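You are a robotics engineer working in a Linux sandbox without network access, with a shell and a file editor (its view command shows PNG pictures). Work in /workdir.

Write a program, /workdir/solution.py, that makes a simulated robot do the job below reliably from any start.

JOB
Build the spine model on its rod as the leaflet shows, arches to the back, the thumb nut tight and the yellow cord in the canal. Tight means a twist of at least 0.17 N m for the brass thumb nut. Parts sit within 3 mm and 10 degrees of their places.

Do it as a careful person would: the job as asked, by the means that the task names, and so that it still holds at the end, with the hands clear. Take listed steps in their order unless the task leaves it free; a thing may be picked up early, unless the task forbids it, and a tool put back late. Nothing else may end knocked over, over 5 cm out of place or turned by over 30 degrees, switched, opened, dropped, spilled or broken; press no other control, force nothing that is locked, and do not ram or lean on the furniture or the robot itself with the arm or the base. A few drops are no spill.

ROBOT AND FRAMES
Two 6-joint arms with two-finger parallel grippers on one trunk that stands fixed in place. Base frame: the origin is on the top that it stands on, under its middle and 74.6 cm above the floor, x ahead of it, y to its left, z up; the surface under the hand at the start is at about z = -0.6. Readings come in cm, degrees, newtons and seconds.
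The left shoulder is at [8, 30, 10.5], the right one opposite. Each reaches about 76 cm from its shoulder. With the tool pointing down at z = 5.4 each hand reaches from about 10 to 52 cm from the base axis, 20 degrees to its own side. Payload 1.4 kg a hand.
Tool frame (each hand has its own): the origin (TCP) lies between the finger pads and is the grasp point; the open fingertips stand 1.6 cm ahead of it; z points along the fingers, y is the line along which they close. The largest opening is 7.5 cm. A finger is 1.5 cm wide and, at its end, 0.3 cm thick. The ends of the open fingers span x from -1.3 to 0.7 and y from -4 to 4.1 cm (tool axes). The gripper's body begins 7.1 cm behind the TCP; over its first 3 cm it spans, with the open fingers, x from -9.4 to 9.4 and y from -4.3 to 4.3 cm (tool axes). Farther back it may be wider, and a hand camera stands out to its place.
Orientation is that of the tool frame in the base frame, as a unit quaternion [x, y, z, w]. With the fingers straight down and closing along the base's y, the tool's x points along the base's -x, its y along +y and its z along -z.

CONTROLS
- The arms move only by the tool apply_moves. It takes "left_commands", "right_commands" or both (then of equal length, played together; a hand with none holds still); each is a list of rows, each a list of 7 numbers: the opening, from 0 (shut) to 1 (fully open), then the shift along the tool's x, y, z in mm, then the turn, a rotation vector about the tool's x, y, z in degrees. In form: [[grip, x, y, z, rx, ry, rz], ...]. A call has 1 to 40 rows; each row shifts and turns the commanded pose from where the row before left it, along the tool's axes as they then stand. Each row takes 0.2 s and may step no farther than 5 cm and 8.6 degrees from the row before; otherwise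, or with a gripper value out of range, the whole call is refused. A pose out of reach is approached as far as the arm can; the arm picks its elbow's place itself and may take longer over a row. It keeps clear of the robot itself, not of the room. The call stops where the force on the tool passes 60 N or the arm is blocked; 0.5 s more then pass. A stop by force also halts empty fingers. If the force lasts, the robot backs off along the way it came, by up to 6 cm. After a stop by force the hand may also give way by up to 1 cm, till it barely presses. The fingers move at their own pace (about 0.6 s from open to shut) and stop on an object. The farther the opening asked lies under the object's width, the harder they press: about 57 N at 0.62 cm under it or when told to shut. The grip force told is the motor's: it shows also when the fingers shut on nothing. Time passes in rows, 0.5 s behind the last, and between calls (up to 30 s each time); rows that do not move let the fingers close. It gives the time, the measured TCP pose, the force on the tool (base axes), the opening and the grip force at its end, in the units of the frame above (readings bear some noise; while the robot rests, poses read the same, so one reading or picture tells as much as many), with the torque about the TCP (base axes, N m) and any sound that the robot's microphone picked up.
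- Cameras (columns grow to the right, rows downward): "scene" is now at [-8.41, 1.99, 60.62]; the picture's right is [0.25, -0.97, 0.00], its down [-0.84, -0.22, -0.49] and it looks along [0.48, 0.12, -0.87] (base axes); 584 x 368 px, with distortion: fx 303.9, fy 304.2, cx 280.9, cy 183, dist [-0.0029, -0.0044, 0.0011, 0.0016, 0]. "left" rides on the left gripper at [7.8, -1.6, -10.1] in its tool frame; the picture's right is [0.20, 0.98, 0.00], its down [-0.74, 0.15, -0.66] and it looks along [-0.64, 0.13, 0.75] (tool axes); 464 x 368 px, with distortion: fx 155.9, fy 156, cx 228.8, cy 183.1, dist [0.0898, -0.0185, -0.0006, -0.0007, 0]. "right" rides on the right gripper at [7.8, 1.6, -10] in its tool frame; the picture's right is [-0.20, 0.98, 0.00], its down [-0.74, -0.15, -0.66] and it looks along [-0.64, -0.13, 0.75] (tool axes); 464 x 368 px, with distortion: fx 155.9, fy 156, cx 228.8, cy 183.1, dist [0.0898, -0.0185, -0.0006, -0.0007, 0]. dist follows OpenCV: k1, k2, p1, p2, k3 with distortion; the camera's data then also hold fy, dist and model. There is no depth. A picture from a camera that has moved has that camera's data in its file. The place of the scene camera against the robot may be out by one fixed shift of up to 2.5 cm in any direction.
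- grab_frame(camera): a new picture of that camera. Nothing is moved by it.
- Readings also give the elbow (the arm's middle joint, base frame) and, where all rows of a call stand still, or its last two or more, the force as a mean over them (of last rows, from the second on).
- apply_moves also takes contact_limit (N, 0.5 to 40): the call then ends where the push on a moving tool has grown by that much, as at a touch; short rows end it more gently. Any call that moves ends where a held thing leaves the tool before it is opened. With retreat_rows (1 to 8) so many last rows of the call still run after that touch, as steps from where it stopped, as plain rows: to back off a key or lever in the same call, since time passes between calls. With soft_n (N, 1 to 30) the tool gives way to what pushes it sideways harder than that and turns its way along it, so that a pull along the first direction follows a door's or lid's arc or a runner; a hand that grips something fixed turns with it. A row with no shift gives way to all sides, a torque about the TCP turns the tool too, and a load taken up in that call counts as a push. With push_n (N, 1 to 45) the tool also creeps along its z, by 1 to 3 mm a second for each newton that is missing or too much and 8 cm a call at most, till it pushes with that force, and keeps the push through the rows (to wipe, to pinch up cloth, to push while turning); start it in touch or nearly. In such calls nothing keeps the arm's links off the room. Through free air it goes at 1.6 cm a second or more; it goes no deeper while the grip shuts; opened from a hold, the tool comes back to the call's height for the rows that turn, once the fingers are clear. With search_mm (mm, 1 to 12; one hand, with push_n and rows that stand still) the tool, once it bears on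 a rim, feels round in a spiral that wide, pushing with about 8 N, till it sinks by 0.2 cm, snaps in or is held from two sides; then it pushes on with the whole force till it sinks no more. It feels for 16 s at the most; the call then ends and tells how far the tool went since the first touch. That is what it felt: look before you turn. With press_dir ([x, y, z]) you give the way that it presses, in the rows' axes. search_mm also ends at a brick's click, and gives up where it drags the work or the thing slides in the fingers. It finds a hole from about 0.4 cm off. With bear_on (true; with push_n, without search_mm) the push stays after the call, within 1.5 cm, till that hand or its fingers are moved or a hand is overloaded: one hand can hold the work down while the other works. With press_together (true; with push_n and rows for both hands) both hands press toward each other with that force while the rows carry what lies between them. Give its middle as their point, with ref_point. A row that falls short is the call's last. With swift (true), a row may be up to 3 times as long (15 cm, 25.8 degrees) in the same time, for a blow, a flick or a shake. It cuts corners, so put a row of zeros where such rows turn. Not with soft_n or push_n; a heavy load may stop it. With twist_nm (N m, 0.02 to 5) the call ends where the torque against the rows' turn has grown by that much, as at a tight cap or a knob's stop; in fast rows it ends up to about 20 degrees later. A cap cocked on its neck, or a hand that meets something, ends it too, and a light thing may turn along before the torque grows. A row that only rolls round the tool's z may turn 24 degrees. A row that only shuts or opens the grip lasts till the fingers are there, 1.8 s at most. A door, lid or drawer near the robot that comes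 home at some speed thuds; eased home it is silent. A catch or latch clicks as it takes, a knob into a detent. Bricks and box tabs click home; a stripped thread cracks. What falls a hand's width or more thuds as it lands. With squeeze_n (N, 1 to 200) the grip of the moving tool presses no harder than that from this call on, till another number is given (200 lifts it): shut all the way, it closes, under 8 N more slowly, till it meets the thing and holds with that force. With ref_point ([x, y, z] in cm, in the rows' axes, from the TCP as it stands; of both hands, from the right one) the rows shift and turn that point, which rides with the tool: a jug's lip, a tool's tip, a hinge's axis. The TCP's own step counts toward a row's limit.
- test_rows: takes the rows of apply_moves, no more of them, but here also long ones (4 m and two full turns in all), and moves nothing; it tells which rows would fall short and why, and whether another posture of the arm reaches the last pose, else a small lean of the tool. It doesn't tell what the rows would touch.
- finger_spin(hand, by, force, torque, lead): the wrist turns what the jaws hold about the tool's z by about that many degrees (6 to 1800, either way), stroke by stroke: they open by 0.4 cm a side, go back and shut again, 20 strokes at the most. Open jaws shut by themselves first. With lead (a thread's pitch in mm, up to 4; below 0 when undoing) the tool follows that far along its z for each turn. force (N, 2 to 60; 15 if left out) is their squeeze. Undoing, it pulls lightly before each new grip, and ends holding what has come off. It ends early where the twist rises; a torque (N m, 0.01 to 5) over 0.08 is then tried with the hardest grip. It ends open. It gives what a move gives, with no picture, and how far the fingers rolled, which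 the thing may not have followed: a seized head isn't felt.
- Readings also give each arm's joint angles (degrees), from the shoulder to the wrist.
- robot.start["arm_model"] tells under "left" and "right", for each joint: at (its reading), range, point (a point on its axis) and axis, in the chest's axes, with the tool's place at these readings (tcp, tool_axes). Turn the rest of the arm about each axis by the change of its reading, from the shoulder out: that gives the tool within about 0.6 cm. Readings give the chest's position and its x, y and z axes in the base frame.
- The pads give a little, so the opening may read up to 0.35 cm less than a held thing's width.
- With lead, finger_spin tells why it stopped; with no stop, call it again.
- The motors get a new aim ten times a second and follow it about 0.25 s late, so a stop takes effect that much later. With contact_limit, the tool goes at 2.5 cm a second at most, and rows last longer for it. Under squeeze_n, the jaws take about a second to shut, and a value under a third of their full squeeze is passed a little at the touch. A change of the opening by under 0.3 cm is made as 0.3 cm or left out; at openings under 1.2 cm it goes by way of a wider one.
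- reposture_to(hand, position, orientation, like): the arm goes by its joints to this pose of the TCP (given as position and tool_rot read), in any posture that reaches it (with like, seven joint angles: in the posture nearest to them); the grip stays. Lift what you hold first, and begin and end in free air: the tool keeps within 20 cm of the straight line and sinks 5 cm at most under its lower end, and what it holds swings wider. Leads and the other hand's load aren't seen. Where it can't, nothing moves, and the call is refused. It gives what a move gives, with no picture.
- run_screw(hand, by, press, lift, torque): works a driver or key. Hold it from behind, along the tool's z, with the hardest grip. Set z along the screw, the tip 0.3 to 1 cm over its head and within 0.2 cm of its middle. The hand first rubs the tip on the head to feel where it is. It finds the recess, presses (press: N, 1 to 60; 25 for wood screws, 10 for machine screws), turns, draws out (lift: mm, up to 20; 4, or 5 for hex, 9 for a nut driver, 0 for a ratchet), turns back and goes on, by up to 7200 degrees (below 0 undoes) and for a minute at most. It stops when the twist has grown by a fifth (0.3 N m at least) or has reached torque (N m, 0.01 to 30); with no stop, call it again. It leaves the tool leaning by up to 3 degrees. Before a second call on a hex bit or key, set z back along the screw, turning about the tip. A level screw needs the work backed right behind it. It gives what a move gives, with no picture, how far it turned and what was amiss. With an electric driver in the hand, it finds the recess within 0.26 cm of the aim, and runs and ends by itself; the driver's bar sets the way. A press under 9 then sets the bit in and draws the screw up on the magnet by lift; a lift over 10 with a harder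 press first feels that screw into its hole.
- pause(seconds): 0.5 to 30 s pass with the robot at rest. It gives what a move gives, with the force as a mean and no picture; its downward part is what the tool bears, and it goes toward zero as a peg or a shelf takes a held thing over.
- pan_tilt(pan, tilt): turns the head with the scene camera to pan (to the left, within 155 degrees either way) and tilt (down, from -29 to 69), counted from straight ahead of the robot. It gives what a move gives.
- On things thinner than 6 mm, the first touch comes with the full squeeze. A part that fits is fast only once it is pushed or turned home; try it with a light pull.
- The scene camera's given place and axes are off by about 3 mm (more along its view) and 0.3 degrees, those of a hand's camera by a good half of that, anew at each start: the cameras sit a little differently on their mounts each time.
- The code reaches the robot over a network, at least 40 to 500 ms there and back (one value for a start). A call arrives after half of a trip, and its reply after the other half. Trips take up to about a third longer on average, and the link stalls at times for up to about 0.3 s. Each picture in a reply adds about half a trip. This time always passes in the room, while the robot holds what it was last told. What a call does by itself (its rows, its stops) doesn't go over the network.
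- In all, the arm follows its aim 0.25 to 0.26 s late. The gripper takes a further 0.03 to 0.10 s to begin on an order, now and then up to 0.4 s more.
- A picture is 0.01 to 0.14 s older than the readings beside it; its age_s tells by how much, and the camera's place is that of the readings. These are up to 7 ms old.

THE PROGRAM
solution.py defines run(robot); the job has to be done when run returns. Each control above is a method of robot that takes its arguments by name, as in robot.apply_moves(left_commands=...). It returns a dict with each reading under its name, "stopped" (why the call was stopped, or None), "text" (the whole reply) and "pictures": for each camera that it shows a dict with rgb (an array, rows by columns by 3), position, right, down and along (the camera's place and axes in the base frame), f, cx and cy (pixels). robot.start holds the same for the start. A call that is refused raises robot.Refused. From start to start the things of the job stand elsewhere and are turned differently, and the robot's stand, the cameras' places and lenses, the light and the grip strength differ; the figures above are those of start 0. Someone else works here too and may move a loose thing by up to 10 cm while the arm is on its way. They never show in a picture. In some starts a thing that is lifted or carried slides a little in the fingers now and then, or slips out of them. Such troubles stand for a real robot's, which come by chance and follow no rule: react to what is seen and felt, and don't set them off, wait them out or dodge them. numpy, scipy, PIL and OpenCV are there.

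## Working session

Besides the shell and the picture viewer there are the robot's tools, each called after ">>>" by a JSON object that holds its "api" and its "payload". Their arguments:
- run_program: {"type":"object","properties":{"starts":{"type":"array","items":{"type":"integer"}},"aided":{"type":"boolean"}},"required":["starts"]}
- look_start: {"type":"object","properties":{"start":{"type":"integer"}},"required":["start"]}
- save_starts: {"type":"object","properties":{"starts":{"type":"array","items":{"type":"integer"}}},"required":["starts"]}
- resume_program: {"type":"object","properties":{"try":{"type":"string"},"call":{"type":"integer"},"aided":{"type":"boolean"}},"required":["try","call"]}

Start 0 reads:
clock: 0.0
left_position: [39.41, 29.53, 11.63]
left_tool_rot: [-0.001, 1.0, -0.003, -0.015]
left_ft_force: [0.2, -1.3, 0.1]
left_wrist_torque: [0.01, -0.02, -0.03]
left_opening: 7.5
left_gripper_force: 0.1
left_joint angles: [0.6, 25.4, 0.0, 75.8, 80.5, 89.7, 0.6]
left_elbow: [19.29, 29.91, 34.39]
right_position: [39.39, -29.56, 12.29]
right_tool_rot: [0.0, 1.0, 0.003, -0.021]
right_ft_force: [0.6, 0.3, 0.3]
right_wrist_torque: [-0.02, 0.03, 0.02]
right_opening: 7.5
right_gripper_force: 0.0
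right_joint angles: [0.5, 26.2, 0.0, 73.3, 82.9, 89.5, 0.5]
right_elbow: [19.6, -29.9, 34.21]
chest position: [0.0, -0.01, 10.49]
chest axes: [[1.0, 0.0, 0.0], [0.0, 1.0, 0.0], [0.0, 0.0, 1.0]]
head pan, tilt: [14.7, 60.5]
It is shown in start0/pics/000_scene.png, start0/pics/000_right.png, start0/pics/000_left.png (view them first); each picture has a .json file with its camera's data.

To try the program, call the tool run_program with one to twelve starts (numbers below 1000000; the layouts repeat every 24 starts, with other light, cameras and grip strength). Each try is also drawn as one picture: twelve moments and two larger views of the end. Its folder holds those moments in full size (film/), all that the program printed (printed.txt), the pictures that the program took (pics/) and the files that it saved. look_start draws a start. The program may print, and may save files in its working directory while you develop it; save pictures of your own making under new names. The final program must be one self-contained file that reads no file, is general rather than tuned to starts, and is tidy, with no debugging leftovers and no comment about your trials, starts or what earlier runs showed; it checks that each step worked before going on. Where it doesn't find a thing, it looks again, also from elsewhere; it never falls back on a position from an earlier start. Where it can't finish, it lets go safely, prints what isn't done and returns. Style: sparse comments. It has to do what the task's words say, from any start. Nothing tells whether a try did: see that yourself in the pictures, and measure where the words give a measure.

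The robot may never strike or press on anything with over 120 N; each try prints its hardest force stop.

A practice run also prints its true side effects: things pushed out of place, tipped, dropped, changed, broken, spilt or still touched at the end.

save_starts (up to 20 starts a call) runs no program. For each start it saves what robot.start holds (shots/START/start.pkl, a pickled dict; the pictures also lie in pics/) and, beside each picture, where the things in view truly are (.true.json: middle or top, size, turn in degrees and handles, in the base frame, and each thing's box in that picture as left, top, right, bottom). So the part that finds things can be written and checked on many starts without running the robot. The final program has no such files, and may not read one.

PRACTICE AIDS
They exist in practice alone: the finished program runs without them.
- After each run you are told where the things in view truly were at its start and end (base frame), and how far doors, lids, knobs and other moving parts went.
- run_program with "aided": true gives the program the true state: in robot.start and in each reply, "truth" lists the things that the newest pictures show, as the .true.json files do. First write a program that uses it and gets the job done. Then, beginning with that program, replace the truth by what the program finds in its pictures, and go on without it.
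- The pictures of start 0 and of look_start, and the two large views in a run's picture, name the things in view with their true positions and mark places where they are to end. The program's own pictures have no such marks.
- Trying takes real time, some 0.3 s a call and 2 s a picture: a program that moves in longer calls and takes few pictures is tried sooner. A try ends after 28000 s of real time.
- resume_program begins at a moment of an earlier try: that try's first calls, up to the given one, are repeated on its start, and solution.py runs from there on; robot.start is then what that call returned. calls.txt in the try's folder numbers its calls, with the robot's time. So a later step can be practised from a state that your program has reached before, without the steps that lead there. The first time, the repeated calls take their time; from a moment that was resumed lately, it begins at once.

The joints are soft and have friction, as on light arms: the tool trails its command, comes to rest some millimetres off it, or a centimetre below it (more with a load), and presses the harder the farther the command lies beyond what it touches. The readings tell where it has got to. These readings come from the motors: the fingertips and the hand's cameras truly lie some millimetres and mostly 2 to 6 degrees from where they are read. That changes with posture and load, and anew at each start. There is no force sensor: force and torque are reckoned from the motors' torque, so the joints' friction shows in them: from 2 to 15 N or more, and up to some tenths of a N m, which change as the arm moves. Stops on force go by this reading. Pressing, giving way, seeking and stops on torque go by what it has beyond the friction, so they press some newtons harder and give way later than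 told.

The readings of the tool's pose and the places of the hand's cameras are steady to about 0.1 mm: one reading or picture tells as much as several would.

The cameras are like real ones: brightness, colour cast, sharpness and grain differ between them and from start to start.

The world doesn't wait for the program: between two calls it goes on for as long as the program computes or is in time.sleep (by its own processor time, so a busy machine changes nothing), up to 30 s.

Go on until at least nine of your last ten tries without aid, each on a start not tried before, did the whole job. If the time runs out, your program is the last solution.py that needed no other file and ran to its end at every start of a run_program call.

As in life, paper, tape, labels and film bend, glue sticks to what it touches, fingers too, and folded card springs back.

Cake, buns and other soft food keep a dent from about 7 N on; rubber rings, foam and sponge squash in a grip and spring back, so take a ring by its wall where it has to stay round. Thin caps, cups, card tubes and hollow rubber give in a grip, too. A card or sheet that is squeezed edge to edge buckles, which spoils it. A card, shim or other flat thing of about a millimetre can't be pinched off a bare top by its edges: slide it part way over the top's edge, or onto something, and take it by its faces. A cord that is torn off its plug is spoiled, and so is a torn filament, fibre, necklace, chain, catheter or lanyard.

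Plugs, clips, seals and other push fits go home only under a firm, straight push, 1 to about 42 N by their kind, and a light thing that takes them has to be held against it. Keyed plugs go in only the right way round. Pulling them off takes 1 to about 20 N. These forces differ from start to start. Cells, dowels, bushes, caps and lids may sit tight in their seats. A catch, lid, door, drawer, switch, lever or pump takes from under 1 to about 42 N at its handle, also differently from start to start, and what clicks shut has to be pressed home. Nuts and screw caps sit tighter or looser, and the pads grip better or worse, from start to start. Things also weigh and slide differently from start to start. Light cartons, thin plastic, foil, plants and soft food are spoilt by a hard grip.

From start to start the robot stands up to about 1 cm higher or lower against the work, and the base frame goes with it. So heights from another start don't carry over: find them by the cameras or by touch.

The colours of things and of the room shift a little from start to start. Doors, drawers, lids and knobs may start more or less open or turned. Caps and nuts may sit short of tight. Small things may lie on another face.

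```bash
cd /workdir; ls -laR . | head -50; cat start0/pics/*.json; nproc; free -g; python3 -V
```

```text
.:
total 16
drwxr-xr-x  4 agent agent 4096 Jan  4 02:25 .
drwxr-xr-x 22 root  root  4096 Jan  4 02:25 ..
drwxr-xr-x  2 agent agent 4096 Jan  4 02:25 pics
drwxr-xr-x  3 agent agent 4096 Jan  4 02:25 start0

./pics:
total 8
drwxr-xr-x 2 agent agent 4096 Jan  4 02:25 .
drwxr-xr-x 4 agent agent 4096 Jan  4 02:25 ..

./start0:
total 12
drwxr-xr-x 3 agent agent 4096 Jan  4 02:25 .
drwxr-xr-x 4 agent agent 4096 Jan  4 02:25 ..
drwxr-xr-x 2 agent agent 4096 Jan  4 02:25 pics

./start0/pics:
total 816
drwxr-xr-x 2 agent agent   4096 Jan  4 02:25 .
drwxr-xr-x 3 agent agent   4096 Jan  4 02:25 ..
-rw-r--r-- 1 agent agent    272 Jan  1  1970 000_left.json
-rw-r--r-- 1 agent agent 231850 Jan  1  1970 000_left.png
-rw-r--r-- 1 agent agent    277 Jan  1  1970 000_right.json
-rw-r--r-- 1 agent agent 248943 Jan  1  1970 000_right.png
-rw-r--r-- 1 agent agent    273 Jan  1  1970 000_scene.json
-rw-r--r-- 1 agent agent 330367 Jan  1  1970 000_scene.png
{"position": [31.89, 28.0, 21.89], "right": [-0.2038, 0.979, 0.0014], "down": [0.7569, 0.1567, 0.6345], "along": [0.621, 0.1303, -0.7729], "f": 155.9, "cx": 228.8, "cy": 183.1, "fy": 156.0, "dist": [0.0898, -0.0185, -0.0006, -0.0007, 0], "model": "radial", "age_s": 0.053}{"position": [31.86, -28.0, 22.63], "right": [0.2032, 0.9792, -0.0012], "down": [0.7655, -0.1581, 0.6238], "along": [0.6106, -0.1277, -0.7816], "f": 155.9, "cx": 228.8, "cy": 183.1, "fy": 156.0, "dist": [0.0898, -0.0185, -0.0006, -0.0007, 0], "model": "radial", "age_s": 0.051}{"position": [-8.41, 1.99, 60.62], "right": [0.2533, -0.9674, 0.0], "down": [-0.8418, -0.2204, -0.4927], "along": [0.4767, 0.1248, -0.8702], "f": 303.9, "cx": 280.9, "cy": 183.0, "fy": 304.2, "dist":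 [-0.0029, -0.0044, 0.0011, 0.0016, 0], "model": "radial", "age_s": 0.026}2
               total        used        free      shared  buff/cache   available
Mem:               3           0           3           0           0           3
Swap:              0           0           0
Python 3.13.15
```

View /workdir/start0/pics/000_scene.png

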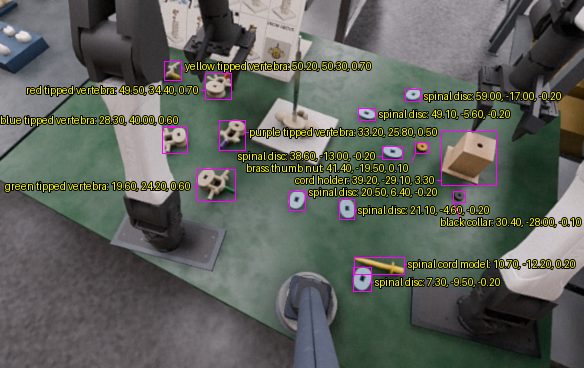

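View /workdir/start0/pics/000_right.png

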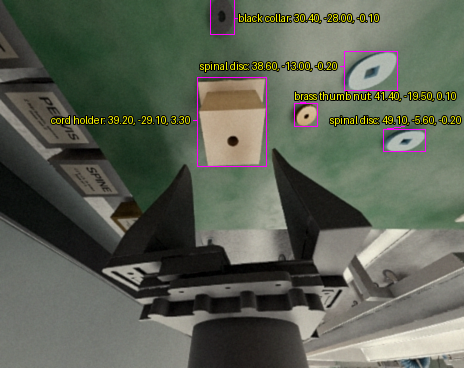

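View /workdir/start0/pics/000_left.png

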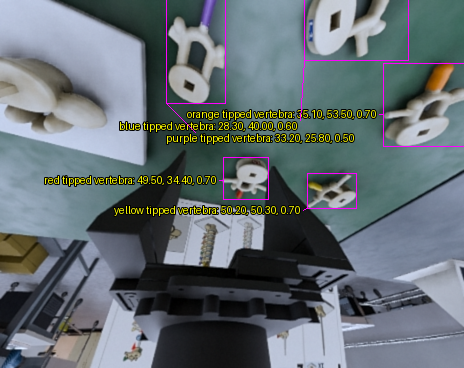

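>>> {"api": "save_starts", "payload": {"starts": [0,1,2,3,4,5,6,7,8,9,10,11]}}

```text
shots/0: start.pkl, pics/000_scene.true.json, pics/000_right.true.json, pics/000_left.true.json
shots/1: start.pkl, pics/000_scene.true.json, pics/000_right.true.json, pics/000_left.true.json
shots/2: start.pkl, pics/000_scene.true.json, pics/000_right.true.json, pics/000_left.true.json
shots/3: start.pkl, pics/000_scene.true.json, pics/000_right.true.json, pics/000_left.true.json
shots/4: start.pkl, pics/000_scene.true.json, pics/000_right.true.json, pics/000_left.true.json
shots/5: start.pkl, pics/000_scene.true.json, pics/000_right.true.json, pics/000_left.true.json
shots/6: start.pkl, pics/000_scene.true.json, pics/000_right.true.json, pics/000_left.true.json
shots/7: start.pkl, pics/000_scene.true.json, pics/000_right.true.json, pics/000_left.true.json
shots/8: start.pkl, pics/000_scene.true.json, pics/000_right.true.json, pics/000_left.true.json
shots/9: start.pkl, pics/000_scene.true.json, pics/000_right.true.json, pics/000_left.true.json
shots/10: start.pkl, pics/000_scene.true.json, pics/000_right.true.json, pics/000_left.true.json
shots/11: start.pkl, pics/000_scene.true.json, pics/000_right.true.json, pics/000_left.true.json
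```

>>> {"api": "look_start", "payload": {"start": 0}}

```text
clock: 0.0
left_position: [39.41, 29.53, 11.63]
left_tool_rot: [-0.001, 1.0, -0.003, -0.015]
left_ft_force: [0.2, -1.3, 0.1]
left_wrist_torque: [0.01, -0.02, -0.03]
left_opening: 7.5
left_gripper_force: 0.1
left_joint angles: [0.6, 25.4, 0.0, 75.8, 80.5, 89.7, 0.6]
left_elbow: [19.29, 29.91, 34.39]
right_position: [39.39, -29.56, 12.29]
right_tool_rot: [0.0, 1.0, 0.003, -0.021]
right_ft_force: [0.6, 0.3, 0.3]
right_wrist_torque: [-0.02, 0.03, 0.02]
right_opening: 7.5
right_gripper_force: 0.0
right_joint angles: [0.5, 26.2, 0.0, 73.3, 82.9, 89.5, 0.5]
right_elbow: [19.6, -29.9, 34.21]
chest position: [0.0, -0.01, 10.49]
chest axes: [[1.0, 0.0, 0.0], [0.0, 1.0, 0.0], [0.0, 0.0, 1.0]]
head pan, tilt: [14.7, 60.5]
pictures: runs/002_start0/pics/000_scene.png, runs/002_start0/pics/000_right.png, runs/002_start0/pics/000_left.png
```

```bash
cd /workdir; ls -R shots/0 runs; for c in scene left right; do echo; cat shots/0/pics/000_$c.true.json; done; python3 -c "
import pickle
d=pickle.load(open('shots/0/start.pkl','rb'))
for k,v in d.items():
    if k=='pictures':
        for c,p in v.items(): print(c,{a:(b if a!='rgb' else b.shape) for a,b in p.items()})
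    else: print(k,repr(v))
"; pip list 2>/dev/null; which gcc g++ cc clang
```

```text
runs:
002_start0

runs/002_start0:
pics

runs/002_start0/pics:
000_left.json
000_left.png
000_right.json
000_right.png
000_scene.json
000_scene.png

shots/0:
pics
start.pkl

shots/0/pics:
000_left.json
000_left.png
000_left.true.json
000_right.json
000_right.png
000_right.true.json
000_scene.json
000_scene.png
000_scene.true.json

{"time_s": 0.0, "things": [{"name": "spinal disc", "centre": [20.5, 6.4, -0.2], "size": [4.4, 3.1, 0.8], "yaw": 174.0, "tilt": 0, "foot_top_z": [-0.6, 0.2], "box": [289, 191, 305, 210]}, {"name": "red tipped vertebra", "centre": [49.5, 34.4, 0.7], "size": [8.6, 9.0, 2.6], "yaw": -99.0, "tilt": 0, "foot_top_z": [-0.6, 2.0], "box": [205, 73, 231, 99]}, {"name": "spinal disc", "centre": [49.1, -5.6, -0.2], "size": [4.4, 3.1, 0.8], "yaw": -106.0, "tilt": 0, "foot_top_z": [-0.6, 0.2], "box": [358, 108, 375, 120]}, {"name": "orange tipped vertebra", "centre": [35.1, 53.5, 0.7], "size": [8.8, 9.0, 2.6], "yaw": 113.0, "tilt": 0, "foot_top_z": [-0.6, 2.0]}, {"name": "spinal disc", "centre": [7.3, -9.5, -0.2], "size": [4.4, 3.1, 0.8], "yaw": -15.0, "tilt": 0, "foot_top_z": [-0.6, 0.2], "box": [353, 267, 371, 291]}, {"name": "yellow tipped vertebra", "centre": [50.2, 50.3, 0.7], "size": [9.3, 8.9, 2.5], "yaw": 163.0, "tilt": 0, "foot_top_z": [-0.6, 1.9], "box": [164, 61, 181, 80]}, {"name": "spinal disc", "centre": [21.1, -4.6, -0.2], "size": [4.4, 3.1, 0.8], "yaw": -164.0, "tilt": 0, "foot_top_z": [-0.6, 0.2], "box": [339, 199, 354, 219]}, {"name": "green tipped vertebra", "centre": [19.6, 24.2, 0.6], "size": [8.4, 8.8, 2.4], "yaw": 169.0, "tilt": 0, "foot_top_z": [-0.6, 1.9], "box": [197, 169, 235, 201]}, {"name": "spinal disc", "centre": [38.6, -13.0, -0.2], "size":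 [4.4, 3.1, 0.8], "yaw": -90.0, "tilt": 0, "foot_top_z": [-0.6, 0.2], "box": [382, 146, 402, 159]}, {"name": "blue tipped vertebra", "centre": [28.3, 40.0, 0.6], "size": [7.6, 8.8, 2.4], "yaw": 29.0, "tilt": 0, "foot_top_z": [-0.6, 1.8], "box": [162, 127, 187, 153]}, {"name": "spinal disc", "centre": [59.0, -17.0, -0.2], "size": [4.4, 3.1, 0.8], "yaw": 144.0, "tilt": 0, "foot_top_z": [-0.6, 0.2], "box": [405, 89, 420, 101]}, {"name": "purple tipped vertebra", "centre": [33.2, 25.8, 0.5], "size": [5.6, 8.7, 2.2], "yaw": 73.0, "tilt": 0, "foot_top_z": [-0.6, 1.7], "box": [219, 120, 245, 150]}, {"name": "black collar", "centre": [30.4, -28.0, -0.1], "size": [2.2, 2.2, 0.9], "yaw": 123.0, "tilt": 0, "foot_top_z": [-0.6, 0.3], "box": [453, 191, 465, 202]}, {"name": "spinal cord model", "centre": [10.7, -12.2, 0.2], "size": [2.4, 2.4, 9.2], "yaw": -5.0, "tilt": 82, "foot_top_z": [-1.7, 2.2], "box": [354, 257, 404, 274]}, {"name": "brass thumb nut", "centre": [41.4, -19.5, 0.1], "size": [2.5, 2.5, 1.4], "yaw": 130.0, "tilt": 0, "foot_top_z": [-0.6, 0.8], "box": [415, 142, 428, 153]}, {"name": "cord holder", "centre": [39.2, -29.1, 3.3], "size": [8.0, 8.0, 7.8], "yaw": -102.0, "tilt": 0, "foot_top_z": [-0.6, 7.2], "box": [441, 131, 496, 185]}]}
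{"time_s": 0.0, "things": [{"name": "spinal disc", "centre": [20.5, 6.4, -0.2], "size": [4.4, 3.1, 0.8], "yaw": 174.0, "tilt": 0, "foot_top_z": [-0.6, 0.2]}, {"name": "red tipped vertebra", "centre": [49.5, 34.4, 0.7], "size": [8.6, 9.0, 2.6], "yaw": -99.0, "tilt": 0, "foot_top_z": [-0.6, 2.0], "box": [223, 157, 268, 199]}, {"name": "spinal disc", "centre": [49.1, -5.6, -0.2], "size": [4.4, 3.1, 0.8], "yaw": -106.0, "tilt": 0, "foot_top_z": [-0.6, 0.2]}, {"name": "orange tipped vertebra", "centre": [35.1, 53.5, 0.7], "size": [8.8, 9.0, 2.6], "yaw": 113.0, "tilt": 0, "foot_top_z": [-0.6, 2.0], "box": [383, 63, 469, 146]}, {"name": "spinal disc", "centre": [7.3, -9.5, -0.2], "size": [4.4, 3.1, 0.8], "yaw": -15.0, "tilt": 0, "foot_top_z": [-0.6, 0.2]}, {"name": "yellow tipped vertebra", "centre": [50.2, 50.3, 0.7], "size": [9.3, 8.9, 2.5], "yaw": 163.0, "tilt": 0, "foot_top_z": [-0.6, 1.9], "box": [307, 173, 356, 208]}, {"name": "spinal disc", "centre": [21.1, -4.6, -0.2], "size": [4.4, 3.1, 0.8], "yaw": -164.0, "tilt": 0, "foot_top_z": [-0.6, 0.2]}, {"name": "green tipped vertebra", "centre": [19.6, 24.2, 0.6], "size": [8.4, 8.8, 2.4], "yaw": 169.0, "tilt": 0, "foot_top_z": [-0.6, 1.9]}, {"name": "spinal disc", "centre": [38.6, -13.0, -0.2], "size": [4.4, 3.1, 0.8], "yaw": -90.0, "tilt": 0, "foot_top_z": [-0.6, 0.2]}, {"name": "blue tipped vertebra", "centre": [28.3, 40.0, 0.6], "size": [7.6, 8.8, 2.4], "yaw": 29.0, "tilt": 0, "foot_top_z": [-0.6, 1.8], "box": [304, -11, 408, 60]}, {"name": "spinal disc", "centre": [59.0, -17.0, -0.2], "size": [4.4, 3.1, 0.8], "yaw": 144.0, "tilt": 0, "foot_top_z": [-0.6, 0.2]}, {"name": "purple tipped vertebra", "centre": [33.2, 25.8, 0.5], "size": [5.6, 8.7, 2.2], "yaw": 73.0, "tilt": 0, "foot_top_z": [-0.6, 1.7], "box": [166, -8, 225, 103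]}, {"name": "black collar", "centre": [30.4, -28.0, -0.1], "size": [2.2, 2.2, 0.9], "yaw": 123.0, "tilt": 0, "foot_top_z": [-0.6, 0.3]}, {"name": "spinal cord model", "centre": [10.7, -12.2, 0.2], "size": [2.4, 2.4, 9.2], "yaw": -5.0, "tilt": 82, "foot_top_z": [-1.7, 2.2]}, {"name": "brass thumb nut", "centre": [41.4, -19.5, 0.1], "size": [2.5, 2.5, 1.4], "yaw": 130.0, "tilt": 0, "foot_top_z": [-0.6, 0.8]}, {"name": "cord holder", "centre": [39.2, -29.1, 3.3], "size": [8.0, 8.0, 7.8], "yaw": -102.0, "tilt": 0, "foot_top_z": [-0.6, 7.2]}]}
{"time_s": 0.0, "things": [{"name": "spinal disc", "centre": [20.5, 6.4, -0.2], "size": [4.4, 3.1, 0.8], "yaw": 174.0, "tilt": 0, "foot_top_z": [-0.6, 0.2]}, {"name": "red tipped vertebra", "centre": [49.5, 34.4, 0.7], "size": [8.6, 9.0, 2.6], "yaw": -99.0, "tilt": 0, "foot_top_z": [-0.6, 2.0]}, {"name": "spinal disc", "centre": [49.1, -5.6, -0.2], "size": [4.4, 3.1, 0.8], "yaw": -106.0, "tilt": 0, "foot_top_z": [-0.6, 0.2], "box": [383, 129, 425, 151]}, {"name": "orange tipped vertebra", "centre": [35.1, 53.5, 0.7], "size": [8.8, 9.0, 2.6], "yaw": 113.0, "tilt": 0, "foot_top_z": [-0.6, 2.0]}, {"name": "spinal disc", "centre": [7.3, -9.5, -0.2], "size": [4.4, 3.1, 0.8], "yaw": -15.0, "tilt": 0, "foot_top_z": [-0.6, 0.2]}, {"name": "yellow tipped vertebra", "centre": [50.2, 50.3, 0.7], "size": [9.3, 8.9, 2.5], "yaw": 163.0, "tilt": 0, "foot_top_z": [-0.6, 1.9]}, {"name": "spinal disc", "centre": [21.1, -4.6, -0.2], "size": [4.4, 3.1, 0.8], "yaw": -164.0, "tilt": 0, "foot_top_z": [-0.6, 0.2]}, {"name": "green tipped vertebra", "centre": [19.6, 24.2, 0.6], "size": [8.4, 8.8, 2.4], "yaw": 169.0, "tilt": 0, "foot_top_z": [-0.6, 1.9]}, {"name": "spinal disc", "centre": [38.6, -13.0, -0.2], "size": [4.4, 3.1, 0.8], "yaw": -90.0, "tilt": 0, "foot_top_z":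 [-0.6, 0.2], "box": [344, 51, 397, 90]}, {"name": "blue tipped vertebra", "centre": [28.3, 40.0, 0.6], "size": [7.6, 8.8, 2.4], "yaw": 29.0, "tilt": 0, "foot_top_z": [-0.6, 1.8]}, {"name": "spinal disc", "centre": [59.0, -17.0, -0.2], "size": [4.4, 3.1, 0.8], "yaw": 144.0, "tilt": 0, "foot_top_z": [-0.6, 0.2]}, {"name": "purple tipped vertebra", "centre": [33.2, 25.8, 0.5], "size": [5.6, 8.7, 2.2], "yaw": 73.0, "tilt": 0, "foot_top_z": [-0.6, 1.7]}, {"name": "black collar", "centre": [30.4, -28.0, -0.1], "size": [2.2, 2.2, 0.9], "yaw": 123.0, "tilt": 0, "foot_top_z": [-0.6, 0.3], "box": [210, -3, 234, 34]}, {"name": "spinal cord model", "centre": [10.7, -12.2, 0.2], "size": [2.4, 2.4, 9.2], "yaw": -5.0, "tilt": 82, "foot_top_z": [-1.7, 2.2]}, {"name": "brass thumb nut", "centre": [41.4, -19.5, 0.1], "size": [2.5, 2.5, 1.4], "yaw": 130.0, "tilt": 0, "foot_top_z": [-0.6, 0.8], "box": [294, 103, 317, 126]}, {"name": "cord holder", "centre": [39.2, -29.1, 3.3], "size": [8.0, 8.0, 7.8], "yaw": -102.0, "tilt": 0, "foot_top_z": [-0.6, 7.2], "box": [197, 77, 266, 166]}]}stopped None
text 'clock: 0.0\nleft_position: [39.41, 29.53, 11.63]\nleft_tool_rot: [-0.001, 1.0, -0.003, -0.015]\nleft_ft_force: [0.2, -1.3, 0.1]\nleft_wrist_torque: [0.01, -0.02, -0.03]\nleft_opening: 7.5\nleft_gripper_force: 0.1\nleft_joint angles: [0.6, 25.4, 0.0, 75.8, 80.5, 89.7, 0.6]\nleft_elbow: [19.29, 29.91, 34.39]\nright_position: [39.39, -29.56, 12.29]\nright_tool_rot: [0.0, 1.0, 0.003, -0.021]\nright_ft_force: [0.6, 0.3, 0.3]\nright_wrist_torque: [-0.02, 0.03, 0.02]\nright_opening: 7.5\nright_gripper_force: 0.0\nright_joint angles: [0.5, 26.2, 0.0, 73.3, 82.9, 89.5, 0.5]\nright_elbow: [19.6, -29.9, 34.21]\nchest position: [0.0, -0.01, 10.49]\nchest axes: [[1.0, 0.0, 0.0], [0.0, 1.0, 0.0], [0.0, 0.0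, 1.0]]\nhead pan, tilt: [14.7, 60.5]'
clock 0.0
left_position [39.41, 29.53, 11.63]
left_tool_rot [-0.001, 1.0, -0.003, -0.015]
left_ft_force [0.2, -1.3, 0.1]
left_wrist_torque [0.01, -0.02, -0.03]
left_opening 7.5
left_gripper_force 0.1
left_joint angles [0.6, 25.4, 0.0, 75.8, 80.5, 89.7, 0.6]
left_elbow [19.29, 29.91, 34.39]
right_position [39.39, -29.56, 12.29]
right_tool_rot [0.0, 1.0, 0.003, -0.021]
right_ft_force [0.6, 0.3, 0.3]
right_wrist_torque [-0.02, 0.03, 0.02]
right_opening 7.5
right_gripper_force 0.0
right_joint angles [0.5, 26.2, 0.0, 73.3, 82.9, 89.5, 0.5]
right_elbow [19.6, -29.9, 34.21]
chest position [0.0, -0.01, 10.49]
chest axes [[1.0, 0.0, 0.0], [0.0, 1.0, 0.0], [0.0, 0.0, 1.0]]
head pan, tilt [14.7, 60.5]
scene {'position': array([-8.41,  1.99, 60.62]), 'right': array([ 0.2533, -0.9674,  0.    ]), 'down': array([-0.8418, -0.2204, -0.4927]), 'along': array([ 0.4767,  0.1248, -0.8702]), 'f': 303.9, 'cx': 280.9, 'cy': 183.0, 'fy': 304.2, 'dist': array([-0.0029, -0.0044,  0.0011,  0.0016,  0.    ]), 'model': 'radial', 'age_s': 0.026, 'rgb': (368, 584, 3)}
right {'position': array([ 31.86, -28.  ,  22.63]), 'right': array([ 0.2032,  0.9792, -0.0012]), 'down': array([ 0.7655, -0.1581,  0.6238]), 'along': array([ 0.6106, -0.1277, -0.7816]), 'f': 155.9, 'cx': 228.8, 'cy': 183.1, 'fy': 156.0, 'dist': array([ 0.0898, -0.0185, -0.0006, -0.0007,  0.    ]), 'model': 'radial', 'age_s': 0.051, 'rgb': (368, 464, 3)}
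left {'position': array([31.89, 28.  , 21.89]), 'right': array([-0.2038,  0.979 ,  0.0014]), 'down': array([0.7569, 0.1567, 0.6345]), 'along': array([ 0.621 ,  0.1303, -0.7729]), 'f': 155.9, 'cx': 228.8, 'cy': 183.1, 'fy': 156.0, 'dist': array([ 0.0898, -0.0185, -0.0006, -0.0007,  0.    ]), 'model': 'radial', 'age_s': 0.053, 'rgb': (368, 464, 3)}
arm_model {'left': {'at': [0.57, 25.36, 0.0, 75.77, 80.53, 89.72, 0.65], 'range': [[-148.0, 173.0], [-88.0, 118.0], [0.0, 0.0], [2.0, 175.0], [-88.0, 88.0], [2.0, 178.0], [-118.0, 118.0]], 'point': [[6.0, 30.0, -4.09], [8.0, 29.98, 0.0], [8.0, 29.98, 0.0], [19.31, 29.87, 23.86], [44.5, 29.61, 25.02], [48.24, 29.58, 17.51], [44.19, 29.6, 14.09]], 'axis': [[0.0, 0.0, -1.0], [0.0099, 1.0, 0.0], [0.0, 0.0, 0.0], [0.0099, 1.0, 0.0], [0.0099, 1.0, 0.0], [0.9995, -0.0099, -0.0289], [0.029, 0.0046, 0.9996]], 'slides': [False, False, False, False, False, False, False], 'tcp': [39.41, 29.54, 1.13], 'tool_axes': [[-0.9996, -0.0014, 0.029], [-0.0015, 1.0, -0.0046], [-0.029, -0.0046, -0.9996]]}, 'right': {'at': [0.47, 26.15, 0.0, 73.31, 82.94, 89.55, 0.47], 'range': [[-148.0, 173.0], [-88.0, 118.0], [0.0, 0.0], [2.0, 175.0], [-88.0, 88.0], [2.0, 178.0], [-118.0, 118.0]], 'point': [[6.0, -30.0, -4.09], [8.0, -29.98, 0.0], [8.0, -29.98, 0.0], [19.64, -29.89, 23.7], [44.79, -29.68, 25.59], [48.42, -29.65, 18.03], [44.33, -29.66, 14.67]], 'axis': [[0.0, 0.0, 1.0], [-0.0082, 1.0, 0.0], [0.0, 0.0, 0.0], [-0.0082, 1.0, 0.0], [-0.0082, 1.0, 0.0], [-0.9991, -0.0082, 0.0419], [-0.042, 0.0075, -0.9991]], 'slides': [False, False, False, False, False, False, False], 'tcp': [39.38, -29.56, 1.77], 'tool_axes': [[-0.9991, 0.0, 0.042], [0.0003, 1.0, 0.0075], [-0.042, 0.0075, -0.9991]]}}which: no gcc in (/usr/local/sbin:/usr/local/bin:/usr/sbin:/usr/bin:/sbin:/bin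)
which: no g++ in (/usr/local/sbin:/usr/local/bin:/usr/sbin:/usr/bin:/sbin:/bin)
which: no cc in (/usr/local/sbin:/usr/local/bin:/usr/sbin:/usr/bin:/sbin:/bin)
which: no clang in (/usr/local/sbin:/usr/local/bin:/usr/sbin:/usr/bin:/sbin:/bin)
```

```bash
cd /workdir; mkdir -p tools v; cat > tools/mont.py <<'E'
import sys, cv2, numpy as np
# usage: mont.py out cols scale files...
out=sys.argv[1]; cols=int(sys.argv[2]); s=float(sys.argv[3]); fs=sys.argv[4:]
ims=[]
for f in fs:
    crop=None
    if ':' in f:
        f,c=f.split(':'); crop=list(map(int,c.split(',')))
    im=cv2.imread(f)
    if crop: im=im[crop[1]:crop[3],crop[0]:crop[2]]
    im=cv2.resize(im,None,fx=s,fy=s,interpolation=cv2.INTER_CUBIC if s>1 else cv2.INTER_AREA)
    cv2.putText(im,'/'.join(f.split('/')[-3:]).replace('pics/','')[-30:],(2,12),0,0.45,(0,255,255),1)
    ims.append(im)
H=max(i.shape[0] for i in ims);W=max(i.shape[1] for i in ims)
rows=(len(ims)+cols-1)//cols
M=np.zeros((rows*H,cols*W,3),np.uint8)
for k,i in enumerate(ims): M[k//cols*H:k//cols*H+i.shape[0],k%cols*W:k%cols*W+i.shape[1]]=i
cv2.imwrite(out,M)
E
python3 tools/mont.py v/a.png 3 1 shots/{0,1,2,3,4,5,6,7,8,9,10,11}/pics/000_scene.png; python3 -c "
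import cv2,scipy,numpy;print(cv2.__version__,scipy.__version__,numpy.__version__)
import pkgutil;print([m.name for m in pkgutil.iter_modules() if 'site-packages' in str(m.module_finder)])"
```

```text
4.12.0 1.16.1 2.3.5
['OpenGL', 'PIL', 'absl', 'etils', 'fsspec', 'glfw', 'importlib_resources', 'mujoco', 'numpy', 'scipy', 'typing_extensions', 'zipp']
```

View /workdir/v/a.png

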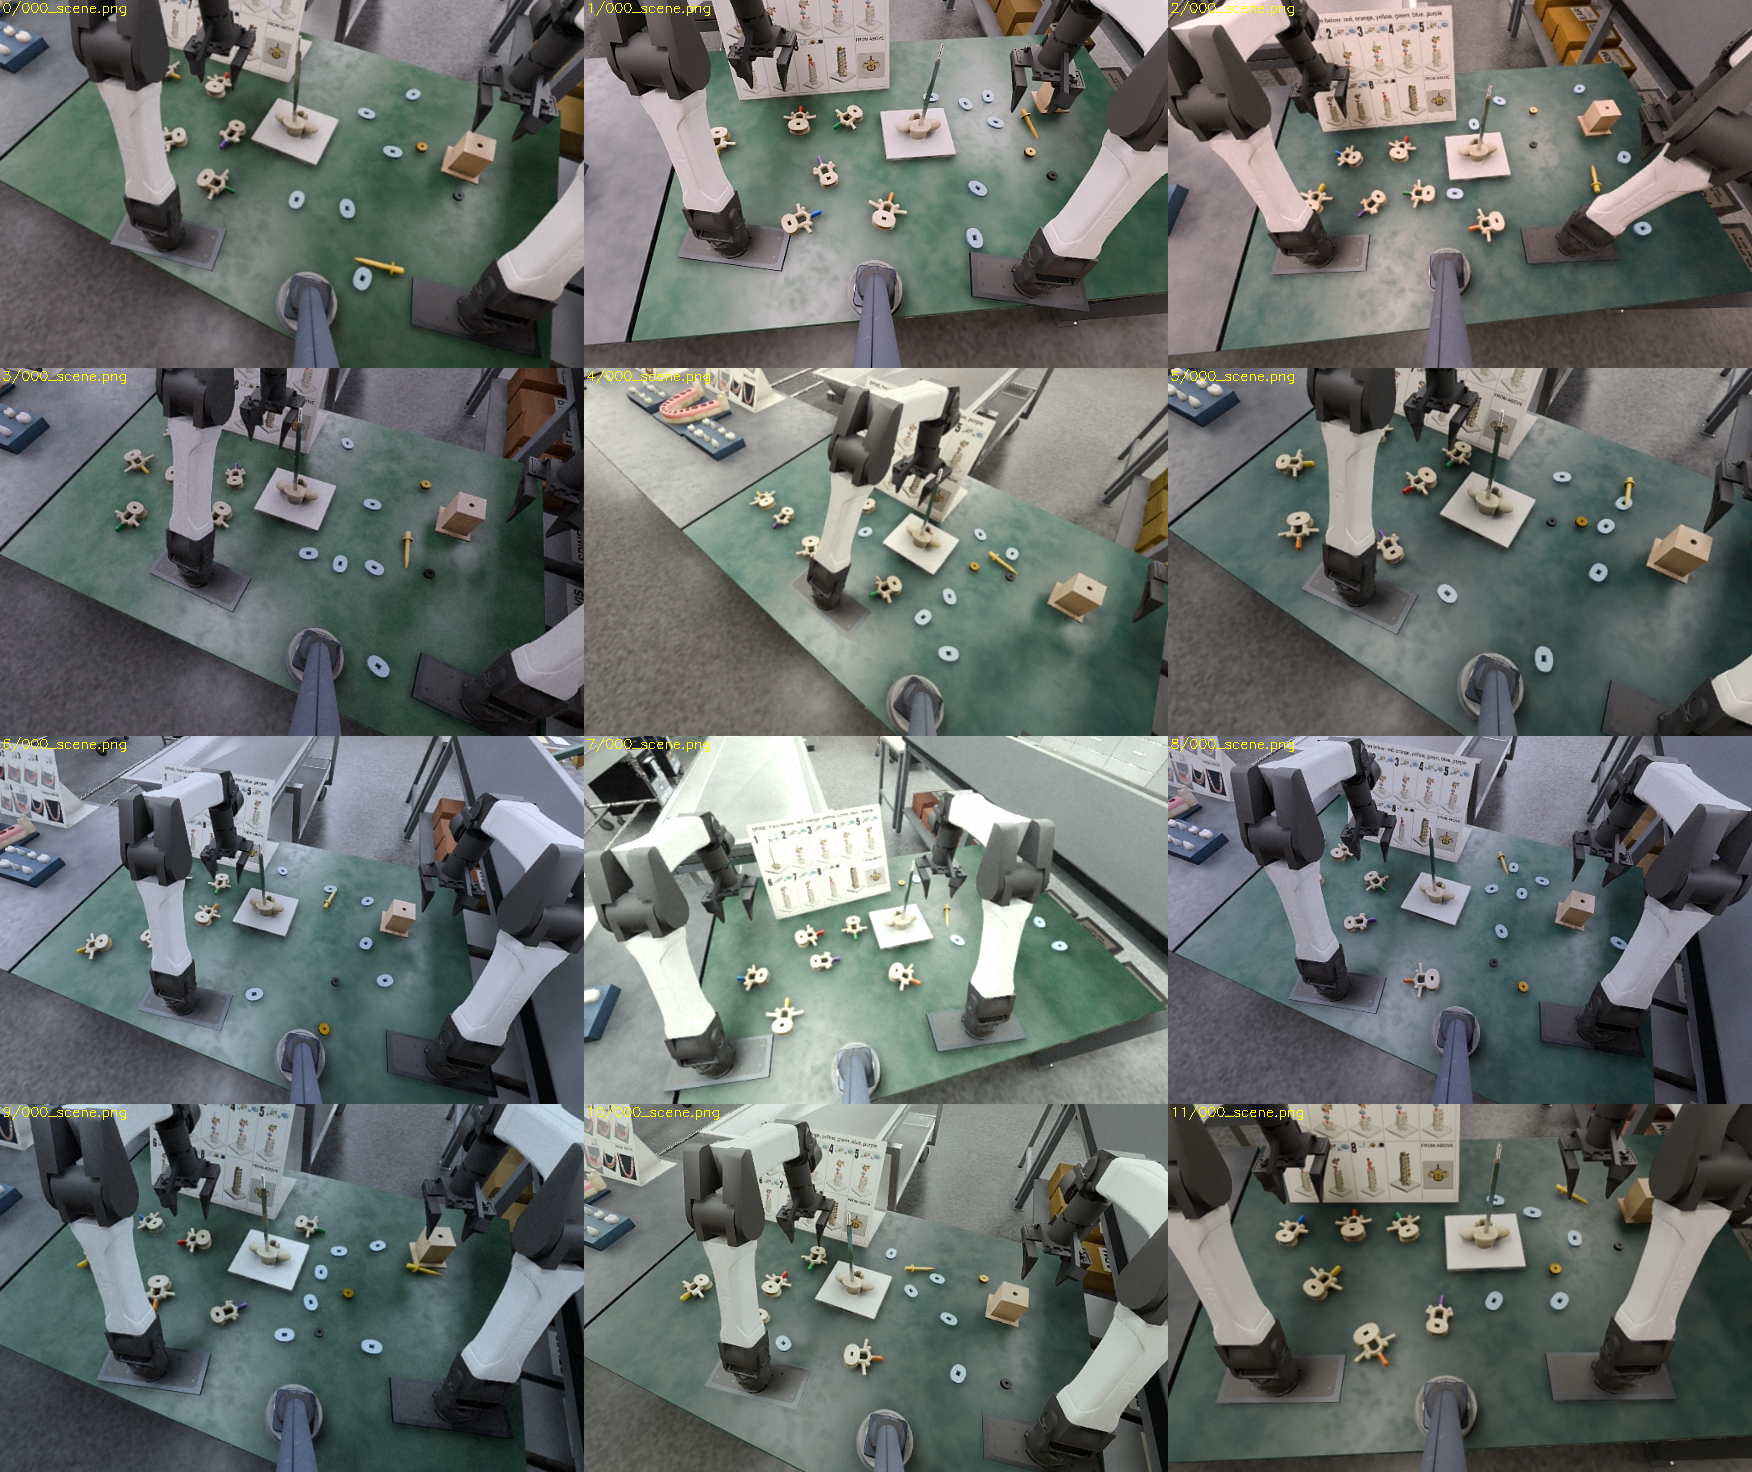

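>>> {"api": "save_starts", "payload": {"starts": [12,13,14,15,16,17,18,19,20,21,22,23]}}

```text
shots/12: start.pkl, pics/000_scene.true.json, pics/000_right.true.json, pics/000_left.true.json
shots/13: start.pkl, pics/000_scene.true.json, pics/000_right.true.json, pics/000_left.true.json
shots/14: start.pkl, pics/000_scene.true.json, pics/000_right.true.json, pics/000_left.true.json
shots/15: start.pkl, pics/000_scene.true.json, pics/000_right.true.json, pics/000_left.true.json
shots/16: start.pkl, pics/000_scene.true.json, pics/000_right.true.json, pics/000_left.true.json
shots/17: start.pkl, pics/000_scene.true.json, pics/000_right.true.json, pics/000_left.true.json
shots/18: start.pkl, pics/000_scene.true.json, pics/000_right.true.json, pics/000_left.true.json
shots/19: start.pkl, pics/000_scene.true.json, pics/000_right.true.json, pics/000_left.true.json
shots/20: start.pkl, pics/000_scene.true.json, pics/000_right.true.json, pics/000_left.true.json
shots/21: start.pkl, pics/000_scene.true.json, pics/000_right.true.json, pics/000_left.true.json
shots/22: start.pkl, pics/000_scene.true.json, pics/000_right.true.json, pics/000_left.true.json
shots/23: start.pkl, pics/000_scene.true.json, pics/000_right.true.json, pics/000_left.true.json
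```

```bash
cd /workdir; python3 tools/mont.py v/a.png 3 1 shots/{12,13,14,15,16,17,18,19,20,21,22,23}/pics/000_scene.png; python3 - <<'E'
import json,pickle
for s in range(24):
    t=json.load(open(f'shots/{s}/pics/000_scene.true.json'))['things']
    d=pickle.load(open(f'shots/{s}/start.pkl','rb'))
    p=d['pictures']
    print(s,len(t),'z',t[0]['foot_top_z'][0],'f',p['scene']['f'],p['left']['f'],p['right']['f'],p['scene']['position'],d['head pan, tilt'],p['scene']['rgb'].shape[:2],p['left']['rgb'].shape[:2])
    sh={'spinal disc':'d','black collar':'COL','spinal cord model':'CORD','brass thumb nut':'NUT','cord holder':'HOLD'}
    print('   ',' '.join(f"{sh.get(x['name'],x['name'][:3])}({x['centre'][0]:.0f},{x['centre'][1]:.0f},{x['yaw']:.0f}"+(f",t{x['tilt']}" if x['tilt'] else '')+")" for x in sorted(t,key=lambda x:x['name'].split()[-1])))
E
```

```text
0 16 z -0.6 f 303.9 155.9 155.9 [-8.41  1.99 60.62] [14.7, 60.5] (368, 584) (368, 464)
    COL(30,-28,123) d(20,6,174) d(49,-6,-106) d(7,-10,-15) d(21,-5,-164) d(39,-13,-90) d(59,-17,144) HOLD(39,-29,-102) CORD(11,-12,-5,t82) NUT(41,-20,130) red(50,34,-99) ora(35,54,113) yel(50,50,163) gre(20,24,169) blu(28,40,29) pur(33,26,73)
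1 16 z -0.9 f 287.9 155.9 155.9 [-8.4   0.93 60.46] [7.0, 61.7] (368, 584) (368, 464)
    COL(31,-39,46) d(53,-10,99) d(26,-21,-128) d(46,-27,-111) d(52,-20,35) d(13,-20,13) d(55,-26,176) lea(59,24,-77) CORD(46,-36,113,t82) NUT(37,-35,160) red(40,24,-81) ora(17,-1,-101) yel(30,42,102) gre(41,12,47) blu(13,17,-145) pur(25,14,-57)
2 16 z -0.8 f 242.5 155.9 155.9 [-8.43 -0.28 60.39] [-2.1, 62.2] (368, 584) (368, 464)
    COL(36,-28,-124) d(44,-10,6) d(54,-20,-131) d(9,-50,-73) d(20,-3,-98) d(59,-48,-45) d(30,-53,143) lea(55,17,-86) CORD(23,-42,-105,t82) NUT(49,-30,-79) red(36,12,-106) ora(11,-10,12) yel(20,34,-102) gre(20,7,-8) blu(34,28,-26) pur(18,19,46)
3 16 z -0.8 f 283.9 155.9 155.9 [-9.14  3.15 60.37] [24.7, 62.4] (368, 584) (368, 464)
    COL(28,-17,-121) d(24,-5,79) d(41,0,-82) d(22,2,-174) d(21,10,115) d(4,-12,71) d(60,13,44) HOLD(44,-20,-88) CORD(32,-11,105,t82) NUT(53,-11,68) red(29,49,-156) ora(20,34,82) yel(27,63,158) gre(11,54,82) blu(42,62,-27) pur(35,37,-64)
4 16 z -0.1 f 253.2 155.9 155.9 [-9.33  5.44 61.37] [39.2, 55.3] (368, 584) (368, 464)
    COL(41,-4,30) d(29,36,159) d(13,-1,-51) d(17,8,167) d(50,9,49) d(26,6,42) d(49,-2,-176) CORD(44,-1,-177,t82) NUT(38,5,-35) spi(36,21,-90) red(37,44,-1) ora(13,43,138) yel(18,71,-9) gre(17,20,63) blu(57,72,-4) pur(16,59,98)
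5 16 z -0.5 f 317.8 155.9 155.9 [-8.87  3.23 60.62] [24.4, 60.5] (368, 584) (368, 464)
    COL(38,-0,-48) d(9,-7,17) d(42,-12,-24) d(30,-13,-14) d(13,14,-111) d(50,-14,-24) d(52,1,-62) HOLD(39,-26,-97) CORD(54,-14,93,t91) NUT(40,-6,175) red(35,32,62) ora(12,49,123) yel(28,63,-150) gre(47,27,77) blu(48,50,-76) pur(18,30,-35)
6 16 z -0.5 f 240.8 155.9 155.9 [-7.38  1.93 61.63] [12.6, 53.6] (368, 584) (368, 464)
    COL(19,-6,49) d(52,-2,-78) d(11,14,111) d(49,-14,-41) d(22,-19,-57) d(33,-14,157) d(58,16,-142) HOLD(42,-23,-96) CORD(48,-2,-108,t89) NUT(7,-5,114) red(46,50,-88) ora(33,35,-107) yel(15,63,35) gre(46,36,91) blu(45,63,11) pur(20,46,162)
7 16 z -0.9 f 235.8 155.9 155.9 [-6.82 -1.21 62.13] [-7.4, 50.4] (368, 584) (368, 464)
    d(34,-65,158) d(25,-66,98) d(31,-35,-142) d(42,-58,150) d(61,-30,7) HOLD(51,-56,-84) lea(61,4,-78) CORD(41,-36,75,t82) NUT(59,-24,75) spi(39,-18,-84) red(38,10,-162) ora(20,-16,145) yel(14,16,-93) gre(39,-4,91) blu(26,26,-4) pur(28,6,-175)
8 16 z -0.7 f 244.5 155.9 155.9 [-7.86  1.2  60.99] [8.4, 57.9] (368, 584) (368, 464)
    COL(18,-8,134) d(43,-6,-57) d(29,-41,55) d(53,-12,176) d(48,-22,-108) d(42,-15,173) d(28,-9,25) HOLD(36,-29,-102) CORD(54,-9,112,t82) NUT(13,-15,70) red(51,46,-123) ora(11,10,9) yel(36,52,57) gre(39,30,142) blu(54,59,18) pur(25,30,-158)
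9 16 z -0.9 f 289.3 155.9 155.9 [-7.91  1.05 60.93] [7.4, 58.3] (368, 584) (368, 464)
    COL(18,-4,-132) d(16,4,99) d(45,-18,-59) d(16,-15,-91) d(42,-8,101) d(25,-1,-161) d(34,-3,2) HOLD(44,-31,-85) CORD(38,-29,174,t82) NUT(29,-10,-81) red(40,31,15) ora(23,35,99) yel(31,56,48) gre(49,0,165) blu(45,46,-27) pur(20,17,-146)
10 16 z -0.2 f 264.7 155.9 155.9 [-7.35  1.99 61.67] [13.0, 53.3] (368, 584) (368, 464)
    COL(17,-24,-31) d(38,-1,38) d(50,7,-8) d(17,-14,-17) d(31,-11,67) d(15,28,-126) d(44,-7,-108) HOLD(37,-25,-99) CORD(46,-2,-163,t82) NUT(46,-20,-72) red(32,36,-102) ora(16,8,-171) yel(24,58,68) gre(42,29,86) blu(36,53,-22) pur(18,37,75)
11 16 z -0.5 f 318.0 155.9 155.9 [-8.16 -0.08 60.62] [-0.6, 60.5] (368, 584) (368, 464)
    COL(35,-40,-14) d(21,-10,-29) d(45,-21,75) d(37,-30,-5) d(21,-24,-42) d(49,-13,71) HOLD(46,-47,-88) lea(59,18,-91) CORD(51,-32,148,t82) NUT(29,-24,-179) red(42,22,-84) ora(11,14,126) yel(26,26,-125) gre(41,10,-63) blu(40,36,-109) pur(18,1,-98)
12 16 z -0.6 f 308.5 155.9 155.9 [-8.81  2.86 60.54] [21.7, 61.1] (368, 584) (368, 464)
    COL(12,-7,166) d(54,-15,21) d(19,-16,16) d(20,-28,-13) d(12,20,-154) d(19,30,-138) d(22,15,81) CORD(50,15,98,t82) NUT(48,10,52) spi(34,22,-86) red(38,54,-44) ora(8,48,91) yel(15,68,76) gre(34,41,-89) blu(40,67,-9) pur(22,39,78)
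13 16 z -0.1 f 258.6 155.9 155.9 [-8.06  2.06 60.97] [14.6, 58.1] (368, 584) (368, 464)
    COL(14,-20,127) d(26,-2,131) d(42,-16,19) d(47,-29,101) d(58,3,-6) d(40,-2,144) d(27,-28,139) HOLD(38,-25,-99) CORD(16,-12,44,t82) NUT(21,9,-85) red(47,45,90) ora(20,35,130) yel(24,55,-57) gre(43,34,90) blu(41,64,-134) pur(18,18,69)
14 16 z -0.7 f 287.4 155.9 155.9 [-8.23 -2.03 60.8 ] [-14.7, 59.2] (368, 584) (368, 464)
    COL(53,-30,-11) d(46,-34,146) d(58,-26,-103) d(31,-40,131) d(53,-15,-154) d(39,-35,-105) d(30,-57,-6) CORD(40,-49,-152,t82) NUT(70,-51,95) spi(38,-18,-83) red(15,-8,120) ora(21,-24,-48) yel(17,21,17) gre(44,2,-48) blu(34,26,-141) pur(30,14,-69)
15 16 z -0.8 f 246.3 155.9 155.9 [-8.72 -1.01 60.21] [-8.0, 63.7] (368, 584) (368, 464)
    COL(39,-32,72) d(54,-32,20) d(37,-56,14) d(26,-30,-159) d(55,-14,-39) d(24,-58,2) d(49,-24,29) lea(60,16,-81) CORD(60,-50,-169,t82) NUT(29,-47,85) red(40,16,-76) ora(20,-4,-41) yel(20,34,55) gre(41,4,86) blu(37,31,-69) pur(26,14,160)
16 16 z -0.9 f 234.6 155.9 155.9 [-7.79  3.98 61.97] [25.9, 51.4] (368, 584) (368, 464)
    COL(24,-12,-151) d(20,3,-116) d(23,-5,-133) d(48,0,-13) d(35,-5,-75) d(26,-19,-31) d(50,15,8) HOLD(40,-23,-93) CORD(24,-7,-128,t75) NUT(15,-11,20) spi(34,16,-93) red(36,46,-72) yel(31,64,-7) gre(39,33,-70) blu(42,60,163) pur(11,55,14)
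17 16 z -0.4 f 246.9 155.9 155.9 [-9.29  1.98 59.93] [16.4, 65.8] (368, 584) (368, 464)
    COL(7,-6,131) d(36,-2,-106) d(25,-35,37) d(51,2,-147) d(32,-16,-102) d(56,-5,160) d(21,-19,-44) HOLD(42,-24,-96) CORD(44,-31,83,t82) NUT(27,-29,20) red(43,51,84) ora(23,28,-21) yel(31,64,-9) gre(20,17,88) blu(45,63,94) pur(33,40,-17)
18 16 z -0.1 f 247.8 155.9 155.9 [-8.52 -2.57 60.69] [-19.0, 60.0] (368, 584) (368, 464)
    d(29,-60,86) d(29,-38,-70) d(48,-31,46) d(34,0,-95) d(20,-67,-25) d(49,-40,-98) HOLD(42,-58,-94) CORD(20,-66,-95,t90) NUT(21,-53,-88) spi(36,-19,-94) red(39,13,-107) ora(20,-16,171) yel(23,30,73) gre(43,-4,-20) blu(35,31,-1) pur(17,12,-161)
19 16 z -0.1 f 278.7 155.9 155.9 [-8.13  2.25 60.94] [16.0, 58.2] (368, 584) (368, 464)
    COL(45,-14,144) d(37,-10,-87) d(18,-17,173) d(28,-16,-34) d(52,8,-63) d(31,-27,-111) d(54,-5,-166) HOLD(41,-26,-96) CORD(24,-17,17,t82) NUT(44,-3,-167) red(18,20,136) ora(21,55,43) yel(34,48,74) gre(41,36,89) blu(40,64,89) pur(20,33,-57)
20 16 z -0.9 f 276.8 155.9 155.9 [-8.33 -0.64 60.5 ] [-4.8, 61.4] (368, 584) (368, 464)
    COL(23,-19,-32) d(34,-39,153) d(57,-25,162) d(12,-19,-88) d(21,-9,-89) d(31,-27,-27) d(38,-65,87) CORD(32,-45,157,t82) NUT(42,-41,51) spi(36,-12,-80) red(32,18,-47) ora(26,2,-163) yel(7,12,-78) gre(39,7,-58) blu(23,34,66) pur(10,-2,-173)
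21 16 z -0.4 f 250.8 155.9 155.9 [-8.36  1.96 60.67] [14.4, 60.2] (368, 584) (368, 464)
    COL(23,19,93) d(37,-7,-92) d(15,-8,141) d(30,-20,0) d(26,6,134) d(9,6,-123) d(21,-25,-178) CORD(53,-4,-121,t82) NUT(45,6,122) spi(35,20,-90) red(42,54,-47) ora(29,36,0) yel(25,64,-27) gre(42,38,-48) blu(38,71,-5) pur(22,50,82)
22 16 z -0.2 f 291.9 155.9 155.9 [-8.38  1.89 60.64] [14.0, 60.4] (368, 584) (368, 464)
    COL(6,-8,-130) d(29,-7,71) d(41,-23,98) d(14,-1,-37) d(24,-14,117) d(14,-24,-102) d(22,-33,54) HOLD(33,-19,-96) CORD(40,-14,59,t82) NUT(49,-9,-100) red(38,28,-159) ora(22,10,59) yel(47,58,158) gre(21,27,-127) blu(45,46,62) pur(22,47,-142)
23 16 z -0.5 f 257.6 155.9 155.9 [-7.93  4.19 61.93] [27.5, 51.7] (368, 584) (368, 464)
    COL(43,-17,159) d(34,-4,39) d(52,-8,-19) d(23,-15,144) d(39,-11,-6) d(42,-5,12) d(51,12,127) HOLD(38,-25,-97) CORD(31,-16,-56,t82) NUT(27,-1,42) red(44,40,-32) ora(21,60,64) yel(33,55,-85) gre(19,19,49) blu(49,54,90) pur(20,38,-75)
```

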